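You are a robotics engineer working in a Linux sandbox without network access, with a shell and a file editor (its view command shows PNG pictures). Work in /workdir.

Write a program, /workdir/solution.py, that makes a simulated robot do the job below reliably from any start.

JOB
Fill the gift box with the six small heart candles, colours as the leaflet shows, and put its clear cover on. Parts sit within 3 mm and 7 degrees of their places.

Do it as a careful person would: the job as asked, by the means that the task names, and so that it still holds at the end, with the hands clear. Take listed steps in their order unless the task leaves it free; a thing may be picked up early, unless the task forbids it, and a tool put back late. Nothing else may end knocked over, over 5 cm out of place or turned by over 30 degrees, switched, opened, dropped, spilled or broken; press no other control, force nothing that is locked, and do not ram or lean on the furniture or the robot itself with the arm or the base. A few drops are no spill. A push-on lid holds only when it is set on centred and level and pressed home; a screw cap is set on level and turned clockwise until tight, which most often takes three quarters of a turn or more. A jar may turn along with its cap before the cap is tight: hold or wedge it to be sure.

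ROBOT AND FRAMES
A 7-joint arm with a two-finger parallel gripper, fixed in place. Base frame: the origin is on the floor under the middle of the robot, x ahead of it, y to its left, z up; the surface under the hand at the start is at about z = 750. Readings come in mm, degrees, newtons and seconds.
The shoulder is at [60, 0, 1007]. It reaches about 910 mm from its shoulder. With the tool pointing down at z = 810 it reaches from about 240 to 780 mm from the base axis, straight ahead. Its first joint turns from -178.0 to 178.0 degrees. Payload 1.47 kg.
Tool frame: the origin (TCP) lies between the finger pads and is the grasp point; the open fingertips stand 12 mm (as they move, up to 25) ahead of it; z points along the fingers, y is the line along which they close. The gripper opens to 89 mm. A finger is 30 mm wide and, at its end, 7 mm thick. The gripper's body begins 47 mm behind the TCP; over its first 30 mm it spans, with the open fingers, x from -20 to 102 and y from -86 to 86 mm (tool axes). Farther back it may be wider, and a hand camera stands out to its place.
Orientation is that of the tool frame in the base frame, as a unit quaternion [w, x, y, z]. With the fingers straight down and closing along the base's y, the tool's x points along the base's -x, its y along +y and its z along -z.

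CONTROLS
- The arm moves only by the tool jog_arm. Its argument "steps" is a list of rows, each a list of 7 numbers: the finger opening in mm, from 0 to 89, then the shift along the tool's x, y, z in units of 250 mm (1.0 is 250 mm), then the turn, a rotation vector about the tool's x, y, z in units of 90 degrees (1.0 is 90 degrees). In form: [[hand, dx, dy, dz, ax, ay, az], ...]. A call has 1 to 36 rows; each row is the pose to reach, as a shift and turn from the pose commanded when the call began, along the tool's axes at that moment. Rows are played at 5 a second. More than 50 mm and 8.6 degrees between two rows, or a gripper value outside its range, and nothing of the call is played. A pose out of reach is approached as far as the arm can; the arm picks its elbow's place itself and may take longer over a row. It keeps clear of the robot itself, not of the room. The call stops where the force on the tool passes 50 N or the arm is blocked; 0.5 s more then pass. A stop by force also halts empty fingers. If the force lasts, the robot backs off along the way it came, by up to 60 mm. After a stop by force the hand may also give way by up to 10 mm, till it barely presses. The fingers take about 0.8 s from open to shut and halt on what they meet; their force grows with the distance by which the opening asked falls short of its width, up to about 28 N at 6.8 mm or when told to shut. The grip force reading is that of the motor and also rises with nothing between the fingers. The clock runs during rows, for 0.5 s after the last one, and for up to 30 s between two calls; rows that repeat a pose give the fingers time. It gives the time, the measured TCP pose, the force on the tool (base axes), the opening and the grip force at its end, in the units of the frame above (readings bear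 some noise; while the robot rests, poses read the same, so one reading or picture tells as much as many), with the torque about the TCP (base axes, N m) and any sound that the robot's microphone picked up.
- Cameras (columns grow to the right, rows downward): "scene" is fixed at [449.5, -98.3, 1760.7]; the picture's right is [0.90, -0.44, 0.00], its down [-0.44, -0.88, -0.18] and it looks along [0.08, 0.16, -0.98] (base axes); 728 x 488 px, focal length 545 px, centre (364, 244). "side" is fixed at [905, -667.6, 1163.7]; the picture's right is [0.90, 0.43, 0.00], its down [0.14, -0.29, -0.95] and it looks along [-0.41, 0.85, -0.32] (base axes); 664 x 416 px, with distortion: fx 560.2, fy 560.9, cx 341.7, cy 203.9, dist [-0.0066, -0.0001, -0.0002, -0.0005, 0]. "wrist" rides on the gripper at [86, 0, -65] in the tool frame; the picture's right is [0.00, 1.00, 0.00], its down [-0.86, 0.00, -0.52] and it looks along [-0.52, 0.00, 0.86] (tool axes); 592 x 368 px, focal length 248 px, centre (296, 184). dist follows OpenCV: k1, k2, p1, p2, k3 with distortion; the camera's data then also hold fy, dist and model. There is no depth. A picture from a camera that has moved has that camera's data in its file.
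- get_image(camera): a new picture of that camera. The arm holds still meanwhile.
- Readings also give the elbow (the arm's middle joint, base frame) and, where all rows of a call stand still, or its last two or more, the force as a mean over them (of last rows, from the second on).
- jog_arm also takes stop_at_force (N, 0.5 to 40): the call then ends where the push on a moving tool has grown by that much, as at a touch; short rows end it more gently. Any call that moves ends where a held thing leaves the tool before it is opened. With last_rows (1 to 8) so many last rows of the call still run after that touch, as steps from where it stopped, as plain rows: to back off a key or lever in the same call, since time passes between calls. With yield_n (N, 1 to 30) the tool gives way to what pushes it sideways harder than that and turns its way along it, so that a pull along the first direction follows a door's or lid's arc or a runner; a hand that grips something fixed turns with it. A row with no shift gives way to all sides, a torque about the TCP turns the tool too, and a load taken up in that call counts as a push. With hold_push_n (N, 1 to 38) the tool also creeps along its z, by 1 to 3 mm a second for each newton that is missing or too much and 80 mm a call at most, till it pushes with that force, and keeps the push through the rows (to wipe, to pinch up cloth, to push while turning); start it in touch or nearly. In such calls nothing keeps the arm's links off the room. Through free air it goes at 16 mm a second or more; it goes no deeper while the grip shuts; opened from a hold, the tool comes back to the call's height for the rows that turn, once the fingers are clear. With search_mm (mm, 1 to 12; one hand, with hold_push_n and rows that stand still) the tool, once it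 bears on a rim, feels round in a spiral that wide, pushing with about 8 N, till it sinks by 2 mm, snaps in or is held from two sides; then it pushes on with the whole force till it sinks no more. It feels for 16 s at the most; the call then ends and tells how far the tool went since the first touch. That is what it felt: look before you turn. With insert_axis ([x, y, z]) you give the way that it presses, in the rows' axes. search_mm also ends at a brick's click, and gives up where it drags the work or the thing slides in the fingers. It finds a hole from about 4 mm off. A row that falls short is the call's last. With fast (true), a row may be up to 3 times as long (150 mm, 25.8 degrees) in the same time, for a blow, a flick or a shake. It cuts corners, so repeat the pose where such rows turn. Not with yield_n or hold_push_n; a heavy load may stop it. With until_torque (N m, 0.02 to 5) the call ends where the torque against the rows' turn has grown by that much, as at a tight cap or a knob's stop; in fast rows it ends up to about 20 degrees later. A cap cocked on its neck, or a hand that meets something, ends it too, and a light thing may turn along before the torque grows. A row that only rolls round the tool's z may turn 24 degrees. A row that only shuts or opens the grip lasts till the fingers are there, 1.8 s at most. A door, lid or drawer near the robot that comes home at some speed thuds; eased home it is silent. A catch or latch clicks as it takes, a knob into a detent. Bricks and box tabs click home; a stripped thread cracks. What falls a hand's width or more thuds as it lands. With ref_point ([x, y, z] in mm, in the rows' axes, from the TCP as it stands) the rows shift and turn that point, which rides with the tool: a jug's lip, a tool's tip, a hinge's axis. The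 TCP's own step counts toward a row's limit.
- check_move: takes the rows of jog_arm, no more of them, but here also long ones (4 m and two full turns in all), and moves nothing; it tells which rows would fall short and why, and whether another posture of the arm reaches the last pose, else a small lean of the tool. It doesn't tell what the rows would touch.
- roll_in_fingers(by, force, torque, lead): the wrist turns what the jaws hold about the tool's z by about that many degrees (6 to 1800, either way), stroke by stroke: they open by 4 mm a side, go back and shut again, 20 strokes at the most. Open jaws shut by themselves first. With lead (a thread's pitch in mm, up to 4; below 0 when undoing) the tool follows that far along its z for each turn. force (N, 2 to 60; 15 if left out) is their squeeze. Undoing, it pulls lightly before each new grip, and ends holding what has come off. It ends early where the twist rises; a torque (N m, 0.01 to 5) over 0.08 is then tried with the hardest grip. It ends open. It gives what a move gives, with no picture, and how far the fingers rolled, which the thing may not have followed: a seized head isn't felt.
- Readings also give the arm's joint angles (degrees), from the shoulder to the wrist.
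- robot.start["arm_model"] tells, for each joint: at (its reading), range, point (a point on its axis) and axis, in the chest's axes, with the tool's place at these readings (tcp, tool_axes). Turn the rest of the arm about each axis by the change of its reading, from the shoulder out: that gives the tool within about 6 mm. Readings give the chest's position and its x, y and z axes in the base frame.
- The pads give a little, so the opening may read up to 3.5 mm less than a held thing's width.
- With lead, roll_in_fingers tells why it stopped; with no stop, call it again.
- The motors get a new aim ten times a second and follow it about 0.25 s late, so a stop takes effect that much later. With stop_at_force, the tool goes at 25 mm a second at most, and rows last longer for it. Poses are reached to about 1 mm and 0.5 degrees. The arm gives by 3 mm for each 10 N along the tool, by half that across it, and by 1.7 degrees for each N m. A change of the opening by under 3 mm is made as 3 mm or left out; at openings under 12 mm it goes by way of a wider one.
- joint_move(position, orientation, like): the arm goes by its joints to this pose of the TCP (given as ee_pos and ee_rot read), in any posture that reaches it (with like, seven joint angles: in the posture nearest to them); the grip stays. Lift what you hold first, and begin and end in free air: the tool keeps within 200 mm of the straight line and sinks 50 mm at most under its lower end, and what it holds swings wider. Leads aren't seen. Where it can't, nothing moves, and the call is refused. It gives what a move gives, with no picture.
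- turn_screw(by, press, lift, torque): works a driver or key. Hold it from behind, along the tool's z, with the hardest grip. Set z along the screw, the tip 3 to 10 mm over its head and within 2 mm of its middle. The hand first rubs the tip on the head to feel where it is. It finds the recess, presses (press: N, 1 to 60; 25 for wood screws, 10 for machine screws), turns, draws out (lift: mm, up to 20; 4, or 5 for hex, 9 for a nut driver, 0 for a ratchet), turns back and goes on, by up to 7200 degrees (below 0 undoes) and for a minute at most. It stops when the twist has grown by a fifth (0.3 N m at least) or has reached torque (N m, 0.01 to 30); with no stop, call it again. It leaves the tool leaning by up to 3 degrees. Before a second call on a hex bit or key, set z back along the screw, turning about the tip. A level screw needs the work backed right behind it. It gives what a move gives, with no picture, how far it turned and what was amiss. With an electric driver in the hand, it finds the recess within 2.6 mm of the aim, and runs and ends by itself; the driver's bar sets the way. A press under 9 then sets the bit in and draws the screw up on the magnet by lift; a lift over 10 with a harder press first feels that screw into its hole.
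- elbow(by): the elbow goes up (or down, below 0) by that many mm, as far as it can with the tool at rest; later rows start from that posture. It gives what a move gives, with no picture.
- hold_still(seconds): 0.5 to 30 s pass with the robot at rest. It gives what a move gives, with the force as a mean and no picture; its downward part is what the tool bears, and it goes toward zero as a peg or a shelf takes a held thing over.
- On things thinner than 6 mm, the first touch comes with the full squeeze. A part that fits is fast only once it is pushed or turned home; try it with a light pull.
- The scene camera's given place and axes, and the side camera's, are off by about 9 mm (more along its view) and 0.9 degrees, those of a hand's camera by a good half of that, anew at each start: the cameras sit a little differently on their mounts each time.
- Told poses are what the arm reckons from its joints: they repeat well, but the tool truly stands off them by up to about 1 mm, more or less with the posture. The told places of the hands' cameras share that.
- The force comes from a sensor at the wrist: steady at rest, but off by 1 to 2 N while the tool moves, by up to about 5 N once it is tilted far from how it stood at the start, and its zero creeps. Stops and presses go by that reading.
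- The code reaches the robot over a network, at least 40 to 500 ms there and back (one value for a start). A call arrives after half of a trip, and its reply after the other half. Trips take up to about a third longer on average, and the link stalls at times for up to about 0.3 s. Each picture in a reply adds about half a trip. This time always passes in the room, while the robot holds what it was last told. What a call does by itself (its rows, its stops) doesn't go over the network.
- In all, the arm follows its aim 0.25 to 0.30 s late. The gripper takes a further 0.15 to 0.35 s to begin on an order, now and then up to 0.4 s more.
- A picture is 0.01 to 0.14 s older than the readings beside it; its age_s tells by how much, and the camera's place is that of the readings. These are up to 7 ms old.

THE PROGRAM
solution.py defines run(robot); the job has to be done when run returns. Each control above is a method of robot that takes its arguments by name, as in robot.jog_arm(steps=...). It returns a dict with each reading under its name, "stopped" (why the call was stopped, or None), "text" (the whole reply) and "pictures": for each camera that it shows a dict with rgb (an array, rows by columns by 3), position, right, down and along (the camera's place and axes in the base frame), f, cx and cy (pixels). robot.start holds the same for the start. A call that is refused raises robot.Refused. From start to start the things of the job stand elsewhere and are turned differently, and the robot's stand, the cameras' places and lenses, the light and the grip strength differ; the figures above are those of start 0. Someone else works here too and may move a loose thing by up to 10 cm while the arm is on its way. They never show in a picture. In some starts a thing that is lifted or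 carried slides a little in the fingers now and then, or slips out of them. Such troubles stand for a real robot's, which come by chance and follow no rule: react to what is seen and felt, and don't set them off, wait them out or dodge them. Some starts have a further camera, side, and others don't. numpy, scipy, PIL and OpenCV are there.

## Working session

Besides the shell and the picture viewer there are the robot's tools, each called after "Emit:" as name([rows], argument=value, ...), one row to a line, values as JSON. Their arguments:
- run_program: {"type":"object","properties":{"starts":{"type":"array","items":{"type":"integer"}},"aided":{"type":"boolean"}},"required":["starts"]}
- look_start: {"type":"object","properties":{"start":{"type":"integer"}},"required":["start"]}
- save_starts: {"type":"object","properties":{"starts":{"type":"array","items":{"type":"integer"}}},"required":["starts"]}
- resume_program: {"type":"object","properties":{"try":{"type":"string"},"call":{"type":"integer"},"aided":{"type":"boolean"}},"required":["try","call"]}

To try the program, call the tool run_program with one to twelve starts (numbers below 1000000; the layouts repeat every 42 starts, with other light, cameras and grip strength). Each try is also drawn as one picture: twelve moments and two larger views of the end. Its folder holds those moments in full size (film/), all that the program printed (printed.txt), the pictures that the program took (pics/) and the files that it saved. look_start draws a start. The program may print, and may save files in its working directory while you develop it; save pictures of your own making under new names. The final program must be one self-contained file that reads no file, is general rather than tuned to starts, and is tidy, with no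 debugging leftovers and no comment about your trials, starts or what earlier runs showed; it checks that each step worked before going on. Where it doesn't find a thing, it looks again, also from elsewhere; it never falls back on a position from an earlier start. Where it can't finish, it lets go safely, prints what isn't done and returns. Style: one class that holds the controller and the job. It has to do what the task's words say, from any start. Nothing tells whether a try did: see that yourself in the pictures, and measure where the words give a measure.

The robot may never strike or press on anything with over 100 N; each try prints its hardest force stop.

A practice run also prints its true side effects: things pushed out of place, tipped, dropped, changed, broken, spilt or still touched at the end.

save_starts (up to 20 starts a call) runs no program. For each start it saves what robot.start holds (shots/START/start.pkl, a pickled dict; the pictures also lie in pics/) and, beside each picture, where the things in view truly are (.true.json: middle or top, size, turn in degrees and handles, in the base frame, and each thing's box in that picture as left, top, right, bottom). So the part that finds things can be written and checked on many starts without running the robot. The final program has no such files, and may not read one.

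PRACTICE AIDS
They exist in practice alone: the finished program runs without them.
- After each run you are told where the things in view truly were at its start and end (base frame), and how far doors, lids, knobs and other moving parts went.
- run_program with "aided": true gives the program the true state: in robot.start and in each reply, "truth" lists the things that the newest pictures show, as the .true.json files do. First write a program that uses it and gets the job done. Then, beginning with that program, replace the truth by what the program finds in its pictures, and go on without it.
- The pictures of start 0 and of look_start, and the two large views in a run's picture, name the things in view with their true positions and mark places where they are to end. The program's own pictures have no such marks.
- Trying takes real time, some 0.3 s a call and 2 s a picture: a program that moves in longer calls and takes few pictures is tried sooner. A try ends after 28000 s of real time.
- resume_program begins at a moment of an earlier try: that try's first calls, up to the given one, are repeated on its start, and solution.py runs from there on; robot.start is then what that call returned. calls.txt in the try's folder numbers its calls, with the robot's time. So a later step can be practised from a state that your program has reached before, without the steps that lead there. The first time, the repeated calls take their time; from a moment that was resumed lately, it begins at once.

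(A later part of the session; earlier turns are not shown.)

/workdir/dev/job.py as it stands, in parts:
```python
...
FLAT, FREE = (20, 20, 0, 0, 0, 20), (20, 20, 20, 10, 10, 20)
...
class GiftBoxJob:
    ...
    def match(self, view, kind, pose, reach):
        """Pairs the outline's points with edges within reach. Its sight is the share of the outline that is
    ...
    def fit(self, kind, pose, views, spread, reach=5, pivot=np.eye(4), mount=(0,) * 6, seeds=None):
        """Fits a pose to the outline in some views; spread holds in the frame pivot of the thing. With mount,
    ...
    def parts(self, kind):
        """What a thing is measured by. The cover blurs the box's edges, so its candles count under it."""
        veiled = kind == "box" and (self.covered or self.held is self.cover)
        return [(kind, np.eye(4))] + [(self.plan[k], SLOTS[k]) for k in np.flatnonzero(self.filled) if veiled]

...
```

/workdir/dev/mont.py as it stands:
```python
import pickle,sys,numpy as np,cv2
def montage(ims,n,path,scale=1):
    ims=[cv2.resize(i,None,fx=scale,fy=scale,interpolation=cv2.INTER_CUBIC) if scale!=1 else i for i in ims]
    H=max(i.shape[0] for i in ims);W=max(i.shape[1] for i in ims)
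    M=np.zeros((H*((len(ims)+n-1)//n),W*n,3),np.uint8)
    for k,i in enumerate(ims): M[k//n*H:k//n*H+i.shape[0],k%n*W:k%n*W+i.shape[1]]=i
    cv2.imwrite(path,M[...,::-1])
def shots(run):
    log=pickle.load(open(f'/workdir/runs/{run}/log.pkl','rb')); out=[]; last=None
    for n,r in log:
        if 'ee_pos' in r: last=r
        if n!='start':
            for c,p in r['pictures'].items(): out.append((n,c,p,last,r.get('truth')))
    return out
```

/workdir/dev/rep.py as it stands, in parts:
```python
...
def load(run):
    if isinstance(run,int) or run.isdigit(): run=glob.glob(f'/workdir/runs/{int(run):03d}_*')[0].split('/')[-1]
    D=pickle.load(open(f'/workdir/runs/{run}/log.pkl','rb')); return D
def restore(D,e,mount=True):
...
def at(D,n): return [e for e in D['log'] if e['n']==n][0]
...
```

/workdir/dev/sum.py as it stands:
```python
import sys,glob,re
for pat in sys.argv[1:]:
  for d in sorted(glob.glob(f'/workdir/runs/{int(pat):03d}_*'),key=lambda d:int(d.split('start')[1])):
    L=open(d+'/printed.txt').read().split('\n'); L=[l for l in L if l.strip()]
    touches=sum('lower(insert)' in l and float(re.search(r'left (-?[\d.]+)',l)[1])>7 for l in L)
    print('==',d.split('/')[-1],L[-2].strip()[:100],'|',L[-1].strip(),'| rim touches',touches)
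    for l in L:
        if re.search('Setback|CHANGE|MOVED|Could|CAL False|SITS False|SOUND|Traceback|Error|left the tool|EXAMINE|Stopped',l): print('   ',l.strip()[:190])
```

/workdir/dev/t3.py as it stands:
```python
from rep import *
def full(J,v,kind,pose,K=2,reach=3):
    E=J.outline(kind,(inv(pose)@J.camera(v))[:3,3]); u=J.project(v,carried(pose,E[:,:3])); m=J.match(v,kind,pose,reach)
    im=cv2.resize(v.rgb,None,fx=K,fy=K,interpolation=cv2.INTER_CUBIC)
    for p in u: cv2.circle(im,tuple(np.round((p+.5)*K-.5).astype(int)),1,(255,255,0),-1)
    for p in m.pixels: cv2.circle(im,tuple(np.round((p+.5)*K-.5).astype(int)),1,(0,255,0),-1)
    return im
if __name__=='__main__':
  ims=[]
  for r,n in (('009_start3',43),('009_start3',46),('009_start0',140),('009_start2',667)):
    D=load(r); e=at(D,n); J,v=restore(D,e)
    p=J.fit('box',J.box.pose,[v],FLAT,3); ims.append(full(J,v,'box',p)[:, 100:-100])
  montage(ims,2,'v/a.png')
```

Emit:
run_program(starts=[3,4,5,6,7,8,9,10], aided=true)

```text
start 3: the program ran to its end; ended at 246 s after 143 calls; force stops 0; side effects: none; picture: runs/017_start3/film.png
truly, at the start (base frame, mm): heart gift box middle [641.0, 175.0, 759.0], turned -45.0 degrees; small red heart candle middle [579.0, 50.0, 762.0], turned 109.0 degrees; small purple heart candle middle [574.0, 466.0, 762.0], turned -142.0 degrees; small teal heart candle middle [549.0, 362.0, 762.0], turned -137.0 degrees; small teal heart candle middle [354.0, 263.0, 762.0], turned -133.0 degrees; small red heart candle middle [462.0, 263.0, 762.0], turned -124.0 degrees; small purple heart candle middle [401.0, 188.0, 762.0], turned -145.0 degrees; clear gift box cover middle [783.0, -17.0, 780.0], turned 47.0 degrees
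truly, at the end (base frame, mm): heart gift box middle [642.0, 175.0, 759.0], turned -46.0 degrees; small red heart candle middle [616.0, 248.0, 771.0], turned -48.0 degrees; small purple heart candle middle [665.0, 199.0, 771.0], turned -47.0 degrees; small teal heart candle middle [715.0, 148.0, 771.0], turned -46.0 degrees; small teal heart candle middle [568.0, 201.0, 771.0], turned -45.0 degrees; small red heart candle middle [616.0, 151.0, 771.0], turned -45.0 degrees; small purple heart candle middle [666.0, 100.0, 771.0], turned -45.0 degrees; clear gift box cover middle [642.0, 175.0, 785.0], turned -46.0 degrees
over [-0.9  0.7  0.1] yaw-0.0 tilt0 | box [-1.3  0.5  0.5] yaw-0.4 tilt0 0.61
  [137] inhand same sup0.92>0.92 cover [-1.1 -0.  -0. ] yaw0.5 tilt0 | box [-1.3  0.4  0.5] yaw-0.4 tilt0 0.53
  [139] lower(insert) left 2.9 [0.8 0. ]
  [142] MOVED clear gift box cover [642.0, 175.0, 785.0] -46.0 tilt 0
  [142] SITS True [ 0.2 -0.5 -0.1] sup0.75/1.00 cover[640.7 174.9   5.  -45.6   0.    0. ] err[-1.3 -0.1 -0. ] yaw0.4 tilt0 t 242.2
The box is filled and its cover is on.
                                                                                                                                                                                                                                                                                                                                                                                                                                                                                                                                                                                                                                                                                                                                                                                                                                                                                                                                                                                                                                                                                                                                                                                                                                                                                                                                                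                                                                                                                                                                                                                                                                                                                                                                                                                                                                                                                                                                                                                                                                                                                                calls 143 clock 245.5 cpu 11

start 4: the program ran to its end; ended at 232 s after 142 calls; force stops 0; side effects: none; picture: runs/017_start4/film.png
truly, at the start (base frame, mm): heart gift box middle [639.0, 170.0, 759.0], turned -39.0 degrees; small red heart candle middle [501.0, 113.0, 762.0], turned 47.0 degrees; small purple heart candle middle [476.0, 257.0, 762.0], turned -29.0 degrees; small teal heart candle middle [373.0, 214.0, 762.0], turned 103.0 degrees; small teal heart candle middle [567.0, 38.0, 762.0], turned -12.0 degrees; small red heart candle middle [590.0, 405.0, 762.0], turned 148.0 degrees; small purple heart candle middle [464.0, 396.0, 762.0], turned -32.0 degrees; clear gift box cover middle [764.0, -35.0, 780.0], turned 52.0 degrees; toy frog middle [530.0, 605.0, 814.0], turned -59.0 degrees; toy owl middle [573.0, 646.0, 846.0], turned -59.0 degrees; toy mouse middle [498.0, 645.0, 803.0], turned -59.0 degrees; toy pig middle [539.0, 679.0, 847.0], turned -59.0 degrees; toy duck middle [475.0, 670.0, 792.0], turned -53.0 degrees
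truly, at the end (base frame, mm): heart gift box middle [639.0, 170.0, 759.0], turned -39.0 degrees; small red heart candle middle [605.0, 239.0, 771.0], turned -38.0 degrees; small purple heart candle middle [671.0, 99.0, 771.0], turned -39.0 degrees; small teal heart candle middle [563.0, 187.0, 771.0], turned -38.0 degrees; small teal heart candle middle [715.0, 152.0, 771.0], turned -38.0 degrees; small red heart candle middle [617.0, 144.0, 771.0], turned -39.0 degrees; small purple heart candle middle [660.0, 196.0, 771.0], turned -39.0 degrees; clear gift box cover middle [639.0, 171.0, 785.0], turned -39.0 degrees
er [-0.3 -0.9 -0.2] yaw-0.1 tilt0 | box [ 0.1 -0.3  0.5] yaw0.1 tilt0 0.55
  [136] inhand same sup0.91>0.91 cover [-0.5 -0.8 -0.9] yaw-0.1 tilt0 | box [ 0.3 -0.2  0.5] yaw-0.0 tilt0 0.52
  [138] lower(insert) left 2.8 [-0.3  0.4]
  [141] MOVED clear gift box cover [639.0, 171.0, 785.0] -39.0 tilt 0
  [141] SITS True [-0.3  0.   0.2] sup0.77/1.00 cover[639.  170.1   5.  -38.9   0.    0. ] err[-0.  -0.9 -0. ] yaw0.1 tilt0 t 228.1
The box is filled and its cover is on.
                                                                                                                                                                                                                                                                                                                                                                                                                                                                                                                                                                                                                                                                                                                                                                                                                                                                                                                                                                                                                                                                                                                                                                                                                                                                                                                                                 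                                                                                                                                                                                                                                                                                                                                                                                                                                                                                                                                                                                                                                                                                                                               calls 142 clock 231.5 cpu 10

start 5: the program ran to its end; ended at 235 s after 150 calls; force stops 0; side effects: none; picture: runs/017_start5/film.png
truly, at the start (base frame, mm): heart gift box middle [708.0, 179.0, 759.0], turned -52.0 degrees; small red heart candle middle [564.0, 414.0, 762.0], turned 54.0 degrees; small purple heart candle middle [638.0, 50.0, 762.0], turned 99.0 degrees; small teal heart candle middle [514.0, 248.0, 762.0], turned -81.0 degrees; small teal heart candle middle [623.0, 335.0, 762.0], turned -146.0 degrees; small red heart candle middle [557.0, 114.0, 762.0], turned -118.0 degrees; small purple heart candle middle [420.0, 287.0, 762.0], turned -32.0 degrees; clear gift box cover middle [836.0, -7.0, 780.0], turned 47.0 degrees
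truly, at the end (base frame, mm): heart gift box middle [708.0, 179.0, 759.0], turned -52.0 degrees; small red heart candle middle [680.0, 157.0, 771.0], turned -52.0 degrees; small purple heart candle middle [734.0, 200.0, 771.0], turned -53.0 degrees; small teal heart candle middle [637.0, 213.0, 771.0], turned -52.0 degrees; small teal heart candle middle [778.0, 144.0, 771.0], turned -52.0 degrees; small red heart candle middle [691.0, 255.0, 771.0], turned -52.0 degrees; small purple heart candle middle [723.0, 102.0, 771.0], turned -52.0 degrees; clear gift box cover middle [709.0, 179.0, 785.0], turned -52.0 degrees
3 cover [ 0.7 -0.5 -0.1] yaw0.3 tilt0 | box [ 1.1 -0.3  0.5] yaw0.5 tilt0 0.55
  [144] inhand same sup0.94>0.94 cover [ 0.7 -0.3 -0.5] yaw0.8 tilt0 | box [ 1.1 -0.2  0.5] yaw0.6 tilt0 0.54
  [146] lower(insert) left 2.7 [0.7 0.2]
  [149] MOVED clear gift box cover [709.0, 179.0, 785.0] -52.0 tilt 0
  [149] SITS True [ 0.6  0.9 -0.1] sup0.80/1.00 cover[710.1 178.7   5.  -51.7   0.    0. ] err[ 1.1 -0.3 -0. ] yaw0.3 tilt0 t 231.4
The box is filled and its cover is on.
                                                                                                                                                                                                                                                                                                                                                                                                                                                                                                                                                                                                                                                                                                                                                                                                                                                                                                                                                                                                                                                                                                                                                                                                                                                                                                                                                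                                                                                                                                                                                                                                                                                                                                                                                                                                                                                                                                                                                                                                                                                                                                calls 150 clock 235.1 cpu 10

start 6: the program ran to its end; ended at 519 s after 310 calls; force stops 0; side effects: none; picture: runs/017_start6/film.png
truly, at the start (base frame, mm): heart gift box middle [723.0, 102.0, 759.0], turned -42.0 degrees; small red heart candle middle [505.0, 157.0, 762.0], turned -95.0 degrees; small purple heart candle middle [607.0, 289.0, 762.0], turned -49.0 degrees; small teal heart candle middle [685.0, 317.0, 762.0], turned -169.0 degrees; small teal heart candle middle [672.0, -64.0, 762.0], turned -23.0 degrees; small red heart candle middle [650.0, 415.0, 762.0], turned -36.0 degrees; small purple heart candle middle [561.0, 68.0, 762.0], turned 38.0 degrees; clear gift box cover middle [829.0, -96.0, 780.0], turned 50.0 degrees
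truly, at the end (base frame, mm): heart gift box middle [719.0, 101.0, 759.0], turned -42.0 degrees; small red heart candle middle [689.0, 173.0, 771.0], turned -43.0 degrees; small purple heart candle middle [740.0, 125.0, 771.0], turned -43.0 degrees; small teal heart candle middle [644.0, 122.0, 771.0], turned -45.0 degrees; small teal heart candle middle [793.0, 78.0, 771.0], turned -43.0 degrees; small red heart candle middle [695.0, 75.0, 771.0], turned -43.0 degrees; small purple heart candle middle [746.0, 27.0, 771.0], turned -42.0 degrees; clear gift box cover middle [719.0, 102.0, 785.0], turned -42.0 degrees
r [ 0.1  0.7 -0.1] yaw-0.1 tilt0 | box [-0.7  1.2  0.5] yaw-0.1 tilt0 0.51
  [304] inhand same sup0.93>0.93 cover [-0.8  0.9  0. ] yaw0.4 tilt0 | box [-0.8  1.1  0.5] yaw-0.1 tilt0 0.50
  [306] lower(insert) left 3.0 [-0.1 -0. ]
  [309] MOVED clear gift box cover [719.0, 102.0, 785.0] -42.0 tilt 0
  [309] SITS True [-0.3  0.3  0.2] sup0.77/1.00 cover[718.1 102.3   5.  -42.1   0.    0. ] err[-0.9  0.3  0. ] yaw-0.1 tilt0 t 515.3
The box is filled and its cover is on.
                                                                                                                                                                                                                                                                                                                                                                                                                                                                                                                                                                                                                                                                                                                                                                                                                                                                                                                                                                                                                                                                                                                                                                                                                                                                                                                                                   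                                                                                                                                                                                                                                                                                                                                                                                                                                                                                                                                                                                                                                                                                                                             calls 310 clock 518.9 cpu 29

start 7: the program ran to its end; ended at 2414 s after 1264 calls; force stops 0; side effects: none; picture: runs/017_start7/film.png
truly, at the start (base frame, mm): heart gift box middle [608.0, 143.0, 759.0], turned -46.0 degrees; small red heart candle middle [470.0, 100.0, 762.0], turned 24.0 degrees; small purple heart candle middle [456.0, 339.0, 762.0], turned 58.0 degrees; small teal heart candle middle [424.0, 262.0, 762.0], turned 79.0 degrees; small teal heart candle middle [527.0, 419.0, 762.0], turned -78.0 degrees; small red heart candle middle [546.0, 322.0, 762.0], turned 115.0 degrees; small purple heart candle middle [319.0, 249.0, 762.0], turned -2.0 degrees; clear gift box cover middle [745.0, -47.0, 780.0], turned 58.0 degrees; toy frog middle [494.0, 569.0, 814.0], turned -59.0 degrees; toy mouse middle [462.0, 610.0, 803.0], turned -59.0 degrees; toy crab middle [404.0, 654.0, 797.0], turned -53.0 degrees; toy duck middle [440.0, 635.0, 792.0], turned -53.0 degrees; toy owl middle [538.0, 610.0, 846.0], turned -59.0 degrees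; toy pig middle [503.0, 644.0, 847.0], turned -59.0 degrees; toy lamb middle [379.0, 679.0, 796.0], turned -53.0 degrees; toy chick middle [469.0, 679.0, 847.0], turned -59.0 degrees
truly, at the end (base frame, mm): heart gift box middle [606.0, 143.0, 759.0], turned -46.0 degrees; small red heart candle middle [581.0, 216.0, 771.0], turned -46.0 degrees; small purple heart candle middle [629.0, 166.0, 771.0], turned -47.0 degrees; small teal heart candle middle [679.0, 115.0, 771.0], turned -46.0 degrees; small teal heart candle middle [532.0, 168.0, 771.0], turned -46.0 degrees; small red heart candle middle [580.0, 119.0, 771.0], turned -47.0 degrees; small purple heart candle middle [630.0, 69.0, 771.0], turned -46.0 degrees; clear gift box cover middle [606.0, 143.0, 785.0], turned -46.0 degrees; gift box leaflet middle [825.0, 226.0, 883.0], turned -45.0 degrees
1.2  0.6 -0.4] yaw0.5 tilt0 | box [-2.   1.5  0.5] yaw0.5 tilt0 0.50
  [1258] inhand same sup0.93>0.93 cover [-0.9  0.9 -0.4] yaw0.5 tilt0 | box [-2.4  0.8  0.5] yaw0.6 tilt0 0.51
  [1260] lower(insert) left 3.7 [-0.1 -0.2]
  [1263] MOVED clear gift box cover [606.0, 143.0, 785.0] -46.0 tilt 0
  [1263] SITS True [ 0.4 -0.7  0. ] sup0.77/1.00 cover[604.4 143.2   5.  -45.6   0.    0. ] err[-1.6  0.2  0. ] yaw0.4 tilt0 t 2410.8
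The box is filled and its cover is on.
                                                                                                                                                                                                                                                                                                                                                                                                                                                                                                                                                                                                                                                                                                                                                                                                                                                                                                                                                                                                                                                                                                                                                                                                                                                                                                                                                                                                                                                                                                                                                                                                                                                                                                                                                                                                                                                                                                                                                                                                                                                                                calls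 1264 clock 2414.1 cpu 130

start 8: the program ran to its end; ended at 226 s after 152 calls; force stops 0; side effects: none; picture: runs/017_start8/film.png
truly, at the start (base frame, mm): heart gift box middle [626.0, 21.0, 759.0], turned -51.0 degrees; small red heart candle middle [410.0, 34.0, 762.0], turned -110.0 degrees; small purple heart candle middle [485.0, 277.0, 762.0], turned -111.0 degrees; small teal heart candle middle [374.0, 146.0, 762.0], turned 23.0 degrees; small teal heart candle middle [597.0, 289.0, 762.0], turned 63.0 degrees; small red heart candle middle [542.0, 213.0, 762.0], turned 109.0 degrees; small purple heart candle middle [470.0, 171.0, 762.0], turned 1.0 degrees; clear gift box cover middle [782.0, -178.0, 780.0], turned -141.0 degrees; toy frog middle [529.0, 463.0, 814.0], turned -59.0 degrees
truly, at the end (base frame, mm): heart gift box middle [626.0, 20.0, 759.0], turned -51.0 degrees; small red heart candle middle [598.0, -2.0, 771.0], turned -51.0 degrees; small purple heart candle middle [643.0, -56.0, 771.0], turned -49.0 degrees; small teal heart candle middle [554.0, 51.0, 771.0], turned -51.0 degrees; small teal heart candle middle [695.0, -13.0, 771.0], turned -51.0 degrees; small red heart candle middle [607.0, 95.0, 771.0], turned -52.0 degrees; small purple heart candle middle [651.0, 40.0, 771.0], turned -51.0 degrees; clear gift box cover middle [626.0, 20.0, 785.0], turned -51.0 degrees; gift box leaflet middle [860.0, 101.0, 883.0], turned -48.0 degrees
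over [-0.8 -2.1 -1. ] yaw0.1 tilt0 | box [ 0.1 -2.   0.5] yaw0.3 tilt0 0.65
  [147] lower(insert) left 2.7 [ 0.5 -0.2]
  [150] MOVED clear gift box cover [626.0, 20.0, 785.0] -51.0 tilt 0
  [150] SITS True [0.1 0.2 0.1] sup0.71/0.92 cover[625.6  18.2   5.  -50.6   0.    0. ] err[-0.4 -1.8 -0. ] yaw0.4 tilt0 t 221.2
  [151] elbow n=0 t=222.8 pos=[627.3, 21.5, 869.9] w=57.0 F=[0.0, -0.1, 0.2] q=[-158, -20, 156, 113, 27, 40, -59] 
The box is filled and its cover is on.
                                                                                                                                                                                                                                                                                                                                                                                                                                                                                                                                                                                                                                                                                                                                                                                                                                                                                                                                                                                                                                                                                                                                                                                                                                                                                                                                                                                                                                                                                                                                                                                                                                                                                                                                                                                                                                                                                                                                                                                                         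                                                                       calls 152 clock 225.5 cpu 11

start 9: the program ran to its end; ended at 267 s after 146 calls; force stops 0; side effects: none; picture: runs/017_start9/film.png
truly, at the start (base frame, mm): heart gift box middle [641.0, 33.0, 759.0], turned -45.0 degrees; small red heart candle middle [519.0, -9.0, 762.0], turned -135.0 degrees; small purple heart candle middle [599.0, 309.0, 762.0], turned 142.0 degrees; small teal heart candle middle [461.0, 226.0, 762.0], turned -41.0 degrees; small teal heart candle middle [417.0, 96.0, 762.0], turned -134.0 degrees; small red heart candle middle [508.0, 170.0, 762.0], turned -111.0 degrees; small purple heart candle middle [575.0, -89.0, 762.0], turned 157.0 degrees; clear gift box cover middle [768.0, -182.0, 780.0], turned 48.0 degrees; gift box leaflet middle [860.0, 106.0, 883.0], turned -47.0 degrees
truly, at the end (base frame, mm): heart gift box middle [644.0, 35.0, 759.0], turned -45.0 degrees; small red heart candle middle [616.0, 109.0, 771.0], turned -46.0 degrees; small purple heart candle middle [599.0, 309.0, 762.0], turned 142.0 degrees; small teal heart candle middle [559.0, 84.0, 781.0], turned -45.0 degrees; small teal heart candle middle [716.0, 9.0, 771.0], turned -45.0 degrees; small red heart candle middle [441.0, 174.0, 762.0], turned -109.0 degrees; small purple heart candle middle [667.0, 59.0, 771.0], turned -44.0 degrees; clear gift box cover middle [768.0, -182.0, 780.0], turned 48.0 degrees; gift box leaflet middle [860.0, 106.0, 883.0], turned -47.0 degrees; toy frog middle [529.0, 463.0, 814.0], turned -59.0 degrees
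l candle is out of reach
Setback with the teal candle: the teal candle is out of reach
Setback with the teal candle: the teal candle is out of reach
Setback with the teal candle: the teal candle is out of reach
Setback with the teal candle: the teal candle is out of reach
Setback with the teal candle: the teal candle is out of reach
Setback with the teal candle: the teal candle is out of reach
Stopped: there were too many setbacks. Not done: 3 candles and the cover.
                                                                                                                                                                                                                                                                                                                                                                                                                                                                                                                                                                                                                                                                                                                                                                                                                                                                                                                                                                                                                                                                                                                                                                                                                                                                                                                                                                                                                                                                                                                                                                                                                                                                                                                                                                                                                                                                                                                                                                                                         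                                                                       calls 146 clock 266.4 cpu 17

start 10: the program ran to its end; ended at 221 s after 141 calls; force stops 0; side effects: none; picture: runs/017_start10/film.png
truly, at the start (base frame, mm): heart gift box middle [616.0, -31.0, 759.0], turned -138.0 degrees; small red heart candle middle [358.0, 154.0, 762.0], turned 110.0 degrees; small purple heart candle middle [527.0, 201.0, 762.0], turned -106.0 degrees; small teal heart candle middle [575.0, 129.0, 762.0], turned 127.0 degrees; small teal heart candle middle [473.0, 269.0, 762.0], turned -157.0 degrees; small red heart candle middle [600.0, 295.0, 762.0], turned -106.0 degrees; small purple heart candle middle [513.0, 51.0, 762.0], turned -115.0 degrees; clear gift box cover middle [758.0, -163.0, 780.0], turned 45.0 degrees
truly, at the end (base frame, mm): heart gift box middle [616.0, -30.0, 759.0], turned -138.0 degrees; small red heart candle middle [593.0, -3.0, 771.0], turned -138.0 degrees; small purple heart candle middle [540.0, -50.0, 771.0], turned -138.0 degrees; small teal heart candle middle [645.0, 43.0, 771.0], turned -137.0 degrees; small teal heart candle middle [586.0, -101.0, 771.0], turned -137.0 degrees; small red heart candle middle [690.0, -7.0, 771.0], turned -138.0 degrees; small purple heart candle middle [638.0, -54.0, 771.0], turned -138.0 degrees; clear gift box cover middle [617.0, -30.0, 785.0], turned -138.0 degrees
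-1.3 -0.4] yaw-1.3 tilt0 | box [-0.5  0.2  0.5] yaw-0.6 tilt0 0.62
  [135] inhand same sup0.65>0.65 cover [-0.8 -1.8 -0.5] yaw-0.7 tilt0 | box [-0.5  0.1  0.5] yaw-0.6 tilt0 0.56
  [137] lower(insert) left 3.2 [ 0.3 -0.1]
  [140] MOVED clear gift box cover [617.0, -30.0, 785.0] -138.0 tilt 0
  [140] SITS True [-0.3  0.2 -0.3] sup0.68/1.00 cover[ 615.9  -30.2    5.  -138.7    0.     0. ] err[-1.1 -0.2 -0. ] yaw-0.7 tilt0 t 218.2
The box is filled and its cover is on.
                                                                                                                                                                                                                                                                                                                                                                                                                                                                                                                                                                                                                                                                                                                                                                                                                                                                                                                                                                                                                                                                                                                                                                                                                                                                                                                                                                                                                                                                                                                                                                                                                                                                                                                                                                                                                                                                                                                                                                                                         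                                                                       calls 141 clock 221.2 cpu 11
```

```bash
cd /workdir/dev; python sum.py 17
```

```text
== 017_start3 The box is filled and its cover is on. | calls 143 clock 245.5 cpu 11 | rim touches 0
    [17] MOVED small red heart candle [468.0, 349.0, 762.0] -123.0 tilt 0
    [36] MOVED small red heart candle [615.0, 247.0, 771.0] -48.0 tilt 0
    [55] MOVED small purple heart candle [665.0, 199.0, 771.0] -47.0 tilt 0
    [74] MOVED small teal heart candle [715.0, 149.0, 771.0] -45.0 tilt 0
    [91] MOVED small teal heart candle [568.0, 200.0, 771.0] -45.0 tilt 0
    [108] MOVED small red heart candle [617.0, 151.0, 771.0] -45.0 tilt 0
    [125] MOVED small purple heart candle [666.0, 100.0, 771.0] -45.0 tilt 0
    [142] MOVED clear gift box cover [642.0, 175.0, 785.0] -46.0 tilt 0
== 017_start4 The box is filled and its cover is on. | calls 142 clock 231.5 cpu 10 | rim touches 0
    [32] MOVED small red heart candle [604.0, 239.0, 771.0] -38.0 tilt 0
    [49] MOVED small purple heart candle [660.0, 196.0, 771.0] -39.0 tilt 0
    [67] MOVED small teal heart candle [714.0, 151.0, 771.0] -38.0 tilt 0
    [87] MOVED small teal heart candle [563.0, 187.0, 771.0] -38.0 tilt 0
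    [106] MOVED small red heart candle [617.0, 144.0, 771.0] -39.0 tilt 0
    [124] MOVED small purple heart candle [671.0, 99.0, 771.0] -39.0 tilt 0
    [141] MOVED clear gift box cover [639.0, 171.0, 785.0] -39.0 tilt 0
== 017_start5 The box is filled and its cover is on. | calls 150 clock 235.1 cpu 10 | rim touches 0
    [30] MOVED small red heart candle [690.0, 255.0, 771.0] -52.0 tilt 0
    [49] MOVED small purple heart candle [734.0, 200.0, 771.0] -53.0 tilt 0
    [66] MOVED small teal heart candle [778.0, 145.0, 771.0] -52.0 tilt 0
    [83] MOVED small teal heart candle [637.0, 212.0, 771.0] -51.0 tilt 0
    [85] MOVED small red heart candle [581.0, 464.0, 762.0] 56.0 tilt 0
    [102] MOVED small red heart candle [680.0, 157.0, 771.0] -52.0 tilt 0
    [119] MOVED small purple heart candle [723.0, 102.0, 771.0] -52.0 tilt 0
    [131] MOVED clear gift box cover [518.0, 290.0, 780.0] 40.0 tilt 0
    [149] MOVED clear gift box cover [709.0, 179.0, 785.0] -52.0 tilt 0
== 017_start6 The box is filled and its cover is on. | calls 310 clock 518.9 cpu 29 | rim touches 1
    [32] MOVED small red heart candle [692.0, 173.0, 771.0] -42.0 tilt 0
    [41] inhand CHANGE[ 0.4  1.2  1.1 -0.2  0.5 -1.2] sup0.81>0.94 purple [0.7 0.9 1.3] yaw0.8 tilt0 | box [-0.9  0.2  0.5] yaw-0.2 tilt0 0.96
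    [49] MOVED small purple heart candle [742.0, 126.0, 771.0] -43.0 tilt 0
    [67] MOVED small teal heart candle [795.0, 78.0, 771.0] -43.0 tilt 0
    [89] MOVED heart gift box [719.0, 101.0, 759.0] -42.0 tilt 0
    [89] MOVED small teal heart candle [644.0, 122.0, 771.0] -45.0 tilt 0
    [106] MOVED small red heart candle [695.0, 75.0, 771.0] -43.0 tilt 0
    [124] MOVED small purple heart candle [746.0, 27.0, 771.0] -42.0 tilt 0
    [137] MOVED clear gift box cover [547.0, 251.0, 780.0] -140.0 tilt 0
    Setback with the cover : the part did not go into its place
    [289] MOVED clear gift box cover [547.0, 251.0, 780.0] 40.0 tilt 0
    [309] MOVED clear gift box cover [719.0, 102.0, 785.0] -42.0 tilt 0
== 017_start7 The box is filled and its cover is on. | calls 1264 clock 2414.1 cpu 130 | rim touches 0
    [28] MOVED small red heart candle [582.0, 216.0, 771.0] -46.0 tilt 0
    [37] inhand CHANGE[ 0.5 -1.4  1.  -0.5 -0.9 -2.4] sup0.68>0.87 purple [-1.5  0.1  1. ] yaw1.3 tilt0 | box [-1.7  1.3  0.5] yaw0.5 tilt0 0.69
    [45] MOVED small purple heart candle [631.0, 167.0, 771.0] -46.0 tilt 0
    [62] MOVED small teal heart candle [681.0, 116.0, 771.0] -45.0 tilt 0
    [80] MOVED small teal heart candle [533.0, 168.0, 771.0] -46.0 tilt 0
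    [98] MOVED small red heart candle [581.0, 119.0, 771.0] -47.0 tilt 0
    [116] MOVED small purple heart candle [630.0, 69.0, 771.0] -46.0 tilt 0
    Setback with the cover : the part did not go into its place
    [285] MOVED clear gift box cover [428.0, 296.0, 780.0] 40.0 tilt 0
    Setback with the cover : the part did not go into its place
    Setback with the cover : the part did not go into its place
    Setback with the cover : the part did not go into its place
    Setback with the cover : the part did not go into its place
    Setback with the cover : the part did not go into its place
    Setback with the cover : the part did not go into its place
    [1246] MOVED clear gift box cover [385.0, 354.0, 780.0] 40.0 tilt 0
    [1263] MOVED clear gift box cover [606.0, 143.0, 785.0] -46.0 tilt 0
== 017_start8 The box is filled and its cover is on. | calls 152 clock 225.5 cpu 11 | rim touches 0
    [28] MOVED small red heart candle [607.0, 95.0, 771.0] -53.0 tilt 0
    [31] MOVED small purple heart candle [508.0, 220.0, 762.0] -111.0 tilt 0
    [48] MOVED small purple heart candle [651.0, 41.0, 771.0] -51.0 tilt 0
    [65] MOVED small teal heart candle [695.0, -13.0, 771.0] -51.0 tilt 0
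    [82] MOVED small teal heart candle [554.0, 51.0, 771.0] -51.0 tilt 0
    [100] MOVED small red heart candle [598.0, -2.0, 771.0] -52.0 tilt 0
    [110] jog_arm n=13 t=166.7 pos=[586.4, 78.1, 841.7] w=31.1 F=[-0.2, 0.6, 0.2] q=[-129, -29, 133, 111, 27, 52, -21] stopped in row 7: the held thing left the tool; the commanded pose is
    Setback with the purple candle: the part slipped out of the fingers
    [113] MOVED small purple heart candle [562.0, 152.0, 762.0] -165.0 tilt 0
    [131] MOVED small purple heart candle [642.0, -57.0, 771.0] -49.0 tilt 0
    [150] MOVED clear gift box cover [626.0, 20.0, 785.0] -51.0 tilt 0
== 017_start9 Stopped: there were too many setbacks. Not done: 3 candles and the cover. | calls 146 clock 266.4 cpu 17 | rim touches 5
    [13] MOVED small red heart candle [441.0, 174.0, 762.0] -109.0 tilt 0
    [35] inhand CHANGE[-0.6 -2.4  1.6 -3.7  0.2 -0.5] sup0.69>0.96 red [ 0.2 -1.4  2.5] yaw1.2 tilt1 | box [0.1 1.  0.5] yaw-0.1 tilt0 0.46
    [43] MOVED small red heart candle [614.0, 107.0, 771.0] -46.0 tilt 0
    [54] inhand CHANGE[-0.4  2.5  0.5  0.7  1.3  7.4] sup0.14>0.85 purple [-0.  -2.3  1.8] yaw-0.2 tilt5 | box [ 0.8 -0.3  0.5] yaw0.2 tilt0 0.79
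    [70] MOVED small purple heart candle [666.0, 59.0, 771.0] -44.0 tilt 0
    [93] MOVED small teal heart candle [716.0, 9.0, 771.0] -45.0 tilt 0
    [102] jog_arm n=9 t=201.4 pos=[578.8, 68.1, 824.2] w=31.2 F=[-0.1, 0.0, 0.4] q=[4, 21, 4, 115, -2, 44, -38] stopped in row 9: the held thing left the tool; the commanded pose is
    Setback with the teal candle: the part slipped out of the fingers
    [105] MOVED small teal heart candle [559.0, 84.0, 781.0] -45.0 tilt 0
    Setback with the teal candle: the teal candle is out of reach
    Setback with the teal candle: the teal candle is out of reach
    Setback with the teal candle: the teal candle is out of reach
    Setback with the teal candle: the teal candle is out of reach
    Setback with the teal candle: the teal candle is out of reach
    Setback with the teal candle: the teal candle is out of reach
    Setback with the teal candle: the teal candle is out of reach
    Setback with the teal candle: the teal candle is out of reach
    Setback with the teal candle: the teal candle is out of reach
    Setback with the teal candle: the teal candle is out of reach
    Setback with the teal candle: the teal candle is out of reach
    Setback with the teal candle: the teal candle is out of reach
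    Setback with the teal candle: the teal candle is out of reach
    Stopped: there were too many setbacks. Not done: 3 candles and the cover.
== 017_start10 The box is filled and its cover is on. | calls 141 clock 221.2 cpu 11 | rim touches 0
    [32] MOVED small red heart candle [689.0, -8.0, 771.0] -138.0 tilt 0
    [50] MOVED small purple heart candle [637.0, -55.0, 771.0] -138.0 tilt 0
    [67] MOVED small teal heart candle [585.0, -103.0, 771.0] -137.0 tilt 0
    [84] MOVED small teal heart candle [644.0, 42.0, 771.0] -137.0 tilt 0
    [101] MOVED small red heart candle [593.0, -4.0, 771.0] -138.0 tilt 0
    [119] MOVED small purple heart candle [540.0, -51.0, 771.0] -138.0 tilt 0
    [121] MOVED clear gift box cover [815.0, -158.0, 780.0] 45.0 tilt 0
    [140] MOVED clear gift box cover [617.0, -30.0, 785.0] -138.0 tilt 0
```

```bash
cd /workdir/dev; grep -v "Setback with the teal candle: the teal" ../runs/017_start9/printed.txt | cut -c1-200 | sed -n 9,75p; python - <<'E'
from rep import *
for r in ('017_start8','017_start3','017_start10'):
  D=load(r); print(r)
  for e in D['log'][:45:2]: print('  ',e['n'],e['step'],np.round(e['state']['joint angles']).astype(int),np.round(e['state']['ee_pos']),e['state']['elbow'])
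print(D['start']['arm_model']['range'])
E
```

```text
    True red[ 520.5   -9.6    0.  -134.2    0.     0. ] err[ 1.5 -0.6  0. ] yaw0.8 tilt0
    True purple[575.2 -89.5   0.  157.6   0.    0. ] err[ 0.2 -0.5  0. ] yaw0.6 tilt0
[11] CHOOSE red [ 509.7  168.8 -112.3] grip [-90.   0.] stage None 0.2s
  [13] MOVED small red heart candle [441.0, 174.0, 762.0] -109.0 tilt 0
[13] CHOOSE red [ 521.2   -8.9 -135.1] grip [-90.   0.] stage None 0.2s
  [14] elbow n=0 t=36.2 pos=[519.0, 165.9, 830.4] w=60.8 F=[0.0, -0.1, 0.3] q=[-22, 20, 44, 122, -20, 45, -123] 
  hover red[ 520.8   -9.6    0.  -134.4    0.     0. ] err[ 1.8 -0.6  0. ] yaw0.6 tilt0
  [18] lower(pick) left -0.0 [0.1 0.5]
  held w 46.7 vs plan [-0.2  0.1 -0.3  0.3 -0.1 -0.1]
  [24] inhand same sup0.70>0.70 red [2.1 0.1 0.7] yaw4.8 tilt2 | box [0.1 1.  0.5] yaw-0.1 tilt0 0.33
  [27] inhand same sup0.67>0.67 red [ 1.9 -0.4  1.4] yaw4.8 tilt1 | box [0.1 1.  0.5] yaw-0.1 tilt0 0.29
  [29] lower(insert) left 12.3 [ 1.  -0.3]
  [31] inhand same sup0.68>0.68 red [ 2.  -0.2  0.6] yaw4.9 tilt1 | box [0.1 1.  0.5] yaw-0.1 tilt0 0.35
  [33] lower(insert) left 12.4 [0.1 0.1]
  [35] inhand CHANGE[-0.6 -2.4  1.6 -3.7  0.2 -0.5] sup0.69>0.96 red [ 0.2 -1.4  2.5] yaw1.2 tilt1 | box [0.1 1.  0.5] yaw-0.1 tilt0 0.46
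  [38] inhand same sup0.92>0.92 red [-0.3 -1.2  2.9] yaw0.7 tilt2 | box [0.1 1.  0.5] yaw-0.1 tilt0 0.00
  [40] lower(insert) left 5.5 [0.  0.5]
  [43] MOVED small red heart candle [614.0, 107.0, 771.0] -46.0 tilt 0
  [43] SITS True [-1.2  0.2 -1.4] sup0.66/1.00 red[614.7 107.5   9.  -46.4   0.    0. ] err[0.7 0.5 0. ] yaw-0.4 tilt0 t 84.8
[43] CHOOSE purple [575.2 -89.5 157.6] grip [-80.   0.] stage None 0.2s
  hover purple[575.  -90.    0.  157.7   0.    0. ] err[-0. -1.  0.] yaw0.7 tilt0
  [48] lower(pick) left 0.2 [-0.2  0.6]
  held w 46.4 vs plan [-0.3  1.1 -0.6 -0.2  0.2 -0.1]
  [54] inhand CHANGE[-0.4  2.5  0.5  0.7  1.3  7.4] sup0.14>0.85 purple [-0.  -2.3  1.8] yaw-0.2 tilt5 | box [ 0.8 -0.3  0.5] yaw0.2 tilt0 0.79
  [57] inhand same sup0.90>0.90 purple [-0.1 -1.3  2.2] yaw-0.8 tilt3 | box [ 1.  -0.1  0.5] yaw0.0 tilt0 0.59
  [59] lower(insert) left 14.6 [-0.  -0.4]
  [61] inhand same sup0.90>0.90 purple [-0.2 -1.6  1.8] yaw-1.3 tilt4 | box [1.3 0.8 0.5] yaw-0.0 tilt0 0.64
  [63] lower(insert) left 13.9 [ 0.1 -0.5]
  [65] inhand same sup0.88>0.88 purple [-0.7 -1.5  2.3] yaw-0.8 tilt3 | box [1.6 0.5 0.5] yaw0.0 tilt0 0.75
  [67] lower(insert) left 6.8 [0.3 0.2]
  [70] MOVED small purple heart candle [666.0, 59.0, 771.0] -44.0 tilt 0
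  [70] SITS True [-0.3  0.4  1.9] sup0.69/1.00 purple[667.7  59.2   9.  -43.2   0.    0. ] err[1.7 0.2 0. ] yaw0.8 tilt0 t 133.6
[70] CHOOSE teal [ 419.    95.2 -133.6] grip [-90.   0.] stage None 0.2s
  hover teal[ 418.4   95.6    0.  -133.5    0.     0. ] err[ 1.4 -0.4  0. ] yaw0.5 tilt0
  [75] lower(pick) left -0.5 [-0.2 -0.4]
  held w 46.7 vs plan [-0.2 -0.3  0.3  0.4  0.1 -0.4]
  [81] inhand same sup0.73>0.73 teal [0.6 0.1 0.6] yaw0.2 tilt0 | box [1.4 0.5 0.5] yaw-0.0 tilt0 0.65
  [84] inhand same sup0.72>0.72 teal [0.7 0.3 0.8] yaw0.8 tilt0 | box [1.4 0.5 0.5] yaw-0.0 tilt0 0.74
  [86] lower(insert) left 10.0 [0.3 0.1]
  [88] inhand same sup0.70>0.70 teal [ 1.1 -0.2  0.8] yaw0.7 tilt0 | box [0.4 0.5 0.5] yaw-0.0 tilt0 0.00
  [90] lower(insert) left 3.3 [ 0.  -0.2]
  [93] MOVED small teal heart candle [716.0, 9.0, 771.0] -45.0 tilt 0
  [93] SITS True [-0.6  0.2 -0.9] sup0.72/1.00 teal[717.2   9.7   9.  -45.8   0.    0. ] err[1.2 0.7 0. ] yaw-0.8 tilt0 t 181.4
[93] CHOOSE teal [462.9 226.1 -41.8] grip [90.  0.] stage None 0.1s
  hover teal[462.2 225.5   0.  -39.1   0.    0. ] err[ 1.2 -0.5  0. ] yaw1.9 tilt0
  [98] lower(pick) left 0.1 [-0.3  0.4]
  held w 46.7 vs plan [ 0.6 -1.4 -0.6 -1.8 -0.1  0. ]
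  [102] jog_arm n=9 t=201.4 pos=[578.8, 68.1, 824.2] w=31.2 F=[-0.1, 0.0, 0.4] q=[4, 21, 4, 115, -2, 44, -38] stopped in row 9: the held thing left the tool; the commanded pose is 
Setback with the teal candle: the part slipped out of the fingers
  [105] MOVED small teal heart candle [559.0, 84.0, 781.0] -45.0 tilt 0
Stopped: there were too many setbacks. Not done: 3 candles and the cover.
                                                                                                                                                                                                        
017_start8
   2  [-55 -29  -1 135  -1  74   0] [ 244. -275. 1020.] [3.0, 78.1, 1289.0]
   6  [-122  -30  117  101   29   67   86] [604.  56. 931.] [188.0, 119.0, 1248.1]
   10  [-152  -33  140   86   22   69 -118] [660. -16. 930.] [245.1, 62.1, 1231.9]
   16 pick [-114  -33  136  116   33   44  -39] [533. 209. 786.] [172.0, 157.9, 1233.0]
   23 insert [-117  -55  112  101   56   66   98] [614. 100. 813.] [216.1, 202.0, 1160.0]
   31 approach [-122  -20  152  117   13   45   45] [496. 271. 832.] [158.1, 111.2, 1265.0]
   37 pick [-127  -17  151  130    8   38  -52] [470. 178. 787.] [159.0, 90.9, 1273.0]
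   43 insert [-148  -43  145   88   26   62  -29] [656.  46. 813.] [274.0, 95.9, 1189.8]
   50 approach [-129  -37  153   93   20   55 -136] [586. 293. 831.] [212.2, 150.9, 1213.1]
   57 insert [-149  -53  132   79   40   65  -60] [702. -10. 825.] [297.9, 98.2, 1156.9]
   65 sits [-148  -52  131   78   40   68  -60] [703.  -8. 841.] [295.8, 97.9, 1158.9]
   71 pick [-91   4 117 154  -7  27 -82] [370. 155. 786.] [107.0, 4.0, 1301.0]
   77 insert [-121  -33  123  118   37   48  -58] [561.  57. 812.] [191.0, 135.1, 1238.1]
   85 approach [-134    6  138  146   -2   43   26] [420.  33. 832.] [92.0, -18.0, 1302.0]
   92 insert [-146  -33  142  104   20   54  -52] [605.   3. 824.] [238.0, 81.1, 1231.9]
   100 sits [-144  -32  140  103   20   58  -52] [606.   3. 841.] [232.9, 83.0, 1234.0]
   104 approach [-105  -28  127  118   29   49   26] [518. 214. 832.] [144.0, 145.9, 1251.9]
   113 insert [-128  -28  132  110   26   53  -20] [587.  78. 850.] [195.9, 109.0, 1248.2]
   119 pick [-115  -40  126  113   43   50   43] [563. 144. 786.] [187.9, 175.1, 1211.0]
   126 insert [-153  -40  141   96   31   54  -83] [650. -52. 813.] [272.0, 69.9, 1204.1]
   133 approach [-174  -50  131   66   56   73  -75] [ 735. -205.  937.] [310.0, -13.9, 1168.1]
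   139 pick [-165  -74  116   53   56   66   20] [ 783. -180.  820.] [350.8, 27.9, 1063.0]
   145 insert [-130  -34  124  112   53   48  -75] [628.  20. 847.] [214.0, 113.1, 1234.9]
017_start3
   2  [-36 -29  -2 136  -1  74   1] [ 319. -204. 1020.] [-20.0, 54.7, 1287.9]
   6  [-17  35  50  88 -28  70 122] [617. 208. 930.] [260.2, -18.0, 1227.0]
   11  [-15  40  42  76 -27  74 -91] [673. 144. 930.] [281.0, -22.0, 1204.9]
   17 approach [ -28   29   64  123  -34   49 -109] [468. 257. 831.] [224.1, -34.1, 1253.1]
   24 pick [  4  24   2 118  -2  38 -34] [571.  49. 786.] [224.9, 12.0, 1254.9]
   31 insert [ 40  39 -20  90  15  53 131] [621. 252. 814.] [243.0, 128.9, 1203.1]
   39 approach [ 28  56  26  59 -23  70 -96] [576. 456. 831.] [288.9, 145.0, 1130.1]
   47 insert [ 24  42  -8  80   6  57 130] [671. 204. 825.] [278.0, 89.9, 1188.0]
   55 sits [ 24  41  -8  79   6  60 130] [671. 203. 840.] [275.1, 88.0, 1191.8]
   62 pick [  6  46  38  91 -33  54 -87] [556. 356. 786.] [295.9, 57.9, 1178.8]
   69 insert [ 20  52 -11  65  10  63 134] [720. 156. 813.] [310.9, 79.9, 1146.1]
   76 approach [ 34  -1   6 143   0  38  83] [363. 256. 833.] [95.9, 31.1, 1301.0]
   83 insert [ 15  25   8 108  -5  46 -20] [572. 208. 824.] [224.9, 51.1, 1250.0]
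   91 sits [ 14  25   8 106  -5  50 -20] [575. 208. 840.] [222.1, 49.9, 1251.1]
   97 pick [ 39  27   1 112   0  40  73] [476. 343. 786.] [199.9, 114.1, 1244.1]
   103 insert [  8  32   8  99  -6  49 -27] [624. 157. 814.] [257.0, 37.0, 1227.0]
   110 approach [ 24  -2   3 144   0  38  82] [407. 181. 831.] [98.9, 21.0, 1301.1]
   117 insert [  3  38   9  88  -6  54 -32] [672. 106. 823.] [280.0, 19.1, 1205.9]
   125 sits [  3  37   9  87  -6  57 -32] [672. 107. 841.] [277.0, 19.1, 1210.1]
   131 pick [  -8   53   16   66  -30   53 -121] [782. -15. 821.] [325.0, -25.0, 1141.2]
   137 insert [ 16  47   6  66 -11  81 -21] [643. 176. 848.] [299.0, 72.9, 1169.0]
017_start10
   2  [-55 -29  -1 136   0  74   0] [ 246. -272. 1020.] [3.0, 77.9, 1288.1]
   6  [-18  24  21  93  -9  65 111] [641.  -3. 931.] [222.9, -32.0, 1254.1]
   10  [-56  20  54 107 -18  62 -93] [581. -67. 930.] [168.0, -83.2, 1270.8]
   16 approach [ -10   54   56   83  -46   68 -109] [612. 295. 831.] [317.0, -1.1, 1157.1]
   24 insert [  -9   42   10   82   -8   58 -130] [697. -17. 823.] [291.9, -27.2, 1191.1]
   32 sits [  -9   40   10   82   -8   59 -130] [696. -15. 841.] [285.9, -27.1, 1198.8]
   39 pick [ 16  16 -10 130   5  34  28] [522.  47. 786.] [189.1, 28.1, 1273.8]
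   45 insert [  9  34 -18  98  13  50  35] [644. -62. 814.] [264.8, 16.2, 1222.0]
   52 approach [ 43  15 -11 122   4  43  96] [480. 259. 832.] [160.9, 79.1, 1276.0]
   59 insert [  8  26 -21 110  13  46  28] [ 591. -110.  823.] [231.0, 3.9, 1250.1]
   67 sits [  8  24 -21 109  11  49  28] [ 593. -110.  841.] [225.0, 2.9, 1255.1]
   73 pick [ 15  25  -1 116   1  39 -23] [568. 122. 787.] [224.0, 42.9, 1252.0]
   79 insert [  -8   34   14   97   -9   50 -123] [651.  34. 815.] [266.1, -17.1, 1222.1]
   86 approach [ 12 -11  16 152   5  44   5] [348. 152. 832.] [51.0, 12.1, 1303.8]
   93 insert [  -8   22    9  114  -11   42 -124] [600. -12. 826.] [217.2, -15.1, 1260.0]
   101 sits [ -10   20   10  114  -10   44 -125] [600. -12. 841.] [209.0, -15.9, 1264.1]
   108 pick [ 25  24  -2 117   2  39  39] [537. 198. 786.] [212.9, 68.9, 1252.9]
   114 insert [  8  18 -15 123   7  41  37] [547. -59. 812.] [198.8, 5.0, 1269.9]
   121 approach [ -3  50 -15  63   7  59  31] [ 756. -159.  865.] [317.3, -26.0, 1155.0]
   128 pick [ -14   63   10   50  -25   53 -132] [ 814. -156.  821.] [337.9, -58.1, 1096.1]
   135 insert [ -1  36 -10  85  18  75  32] [619. -30. 848.] [275.0, -11.0, 1212.0]
[[-175.0, 175.0], [-116.0, 118.0], [-175.0, 175.0], [-3.0, 181.0], [-175.0, 175.0], [-95.0, 178.0], [-175.0, 175.0]]
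```

```bash
cd /workdir/dev; python - <<'E'
from t3 import *
ims=[]
for r,n in (('017_start9',24),('017_start9',38),('017_start9',57),('017_start9',88),('017_start7',1258),('017_start9',105)):
    D=load(r); e=at(D,n); J,v=restore(D,e)
    p=J.fit('box',J.box.pose,[v],FLAT,3); ims.append(full(J,v,'box',p,K=1.6)); m=J.match(v,'box',p,2); print(m.sight,m.support,[ (round(x.sight,2),round(x.support,2)) for x in [J.match(v,k,p@q,2) for k,q in J.parts('box')]])
montage(ims,2,'v/a.png')
E
```

```text
0.43333333333333335 0.8604805718326165 [(np.float64(0.43), np.float64(0.86))]
0.35833333333333334 0.8212992167420522 [(np.float64(0.36), np.float64(0.82))]
0.6083333333333333 0.5891614808574183 [(np.float64(0.61), np.float64(0.59))]
0.35 0.8368010140468343 [(np.float64(0.35), np.float64(0.84))]
0.8666666666666667 0.7594647525031811 [(np.float64(0.87), np.float64(0.76)), (np.float64(1.0), np.float64(0.54)), (np.float64(1.0), np.float64(0.78)), (np.float64(1.0), np.float64(0.59)), (np.float64(0.62), np.float64(0.19)), (np.float64(1.0), np.float64(0.3)), (np.float64(0.59), np.float64(0.42))]
0.775 0.722951795959992 [(np.float64(0.78), np.float64(0.72))]
```

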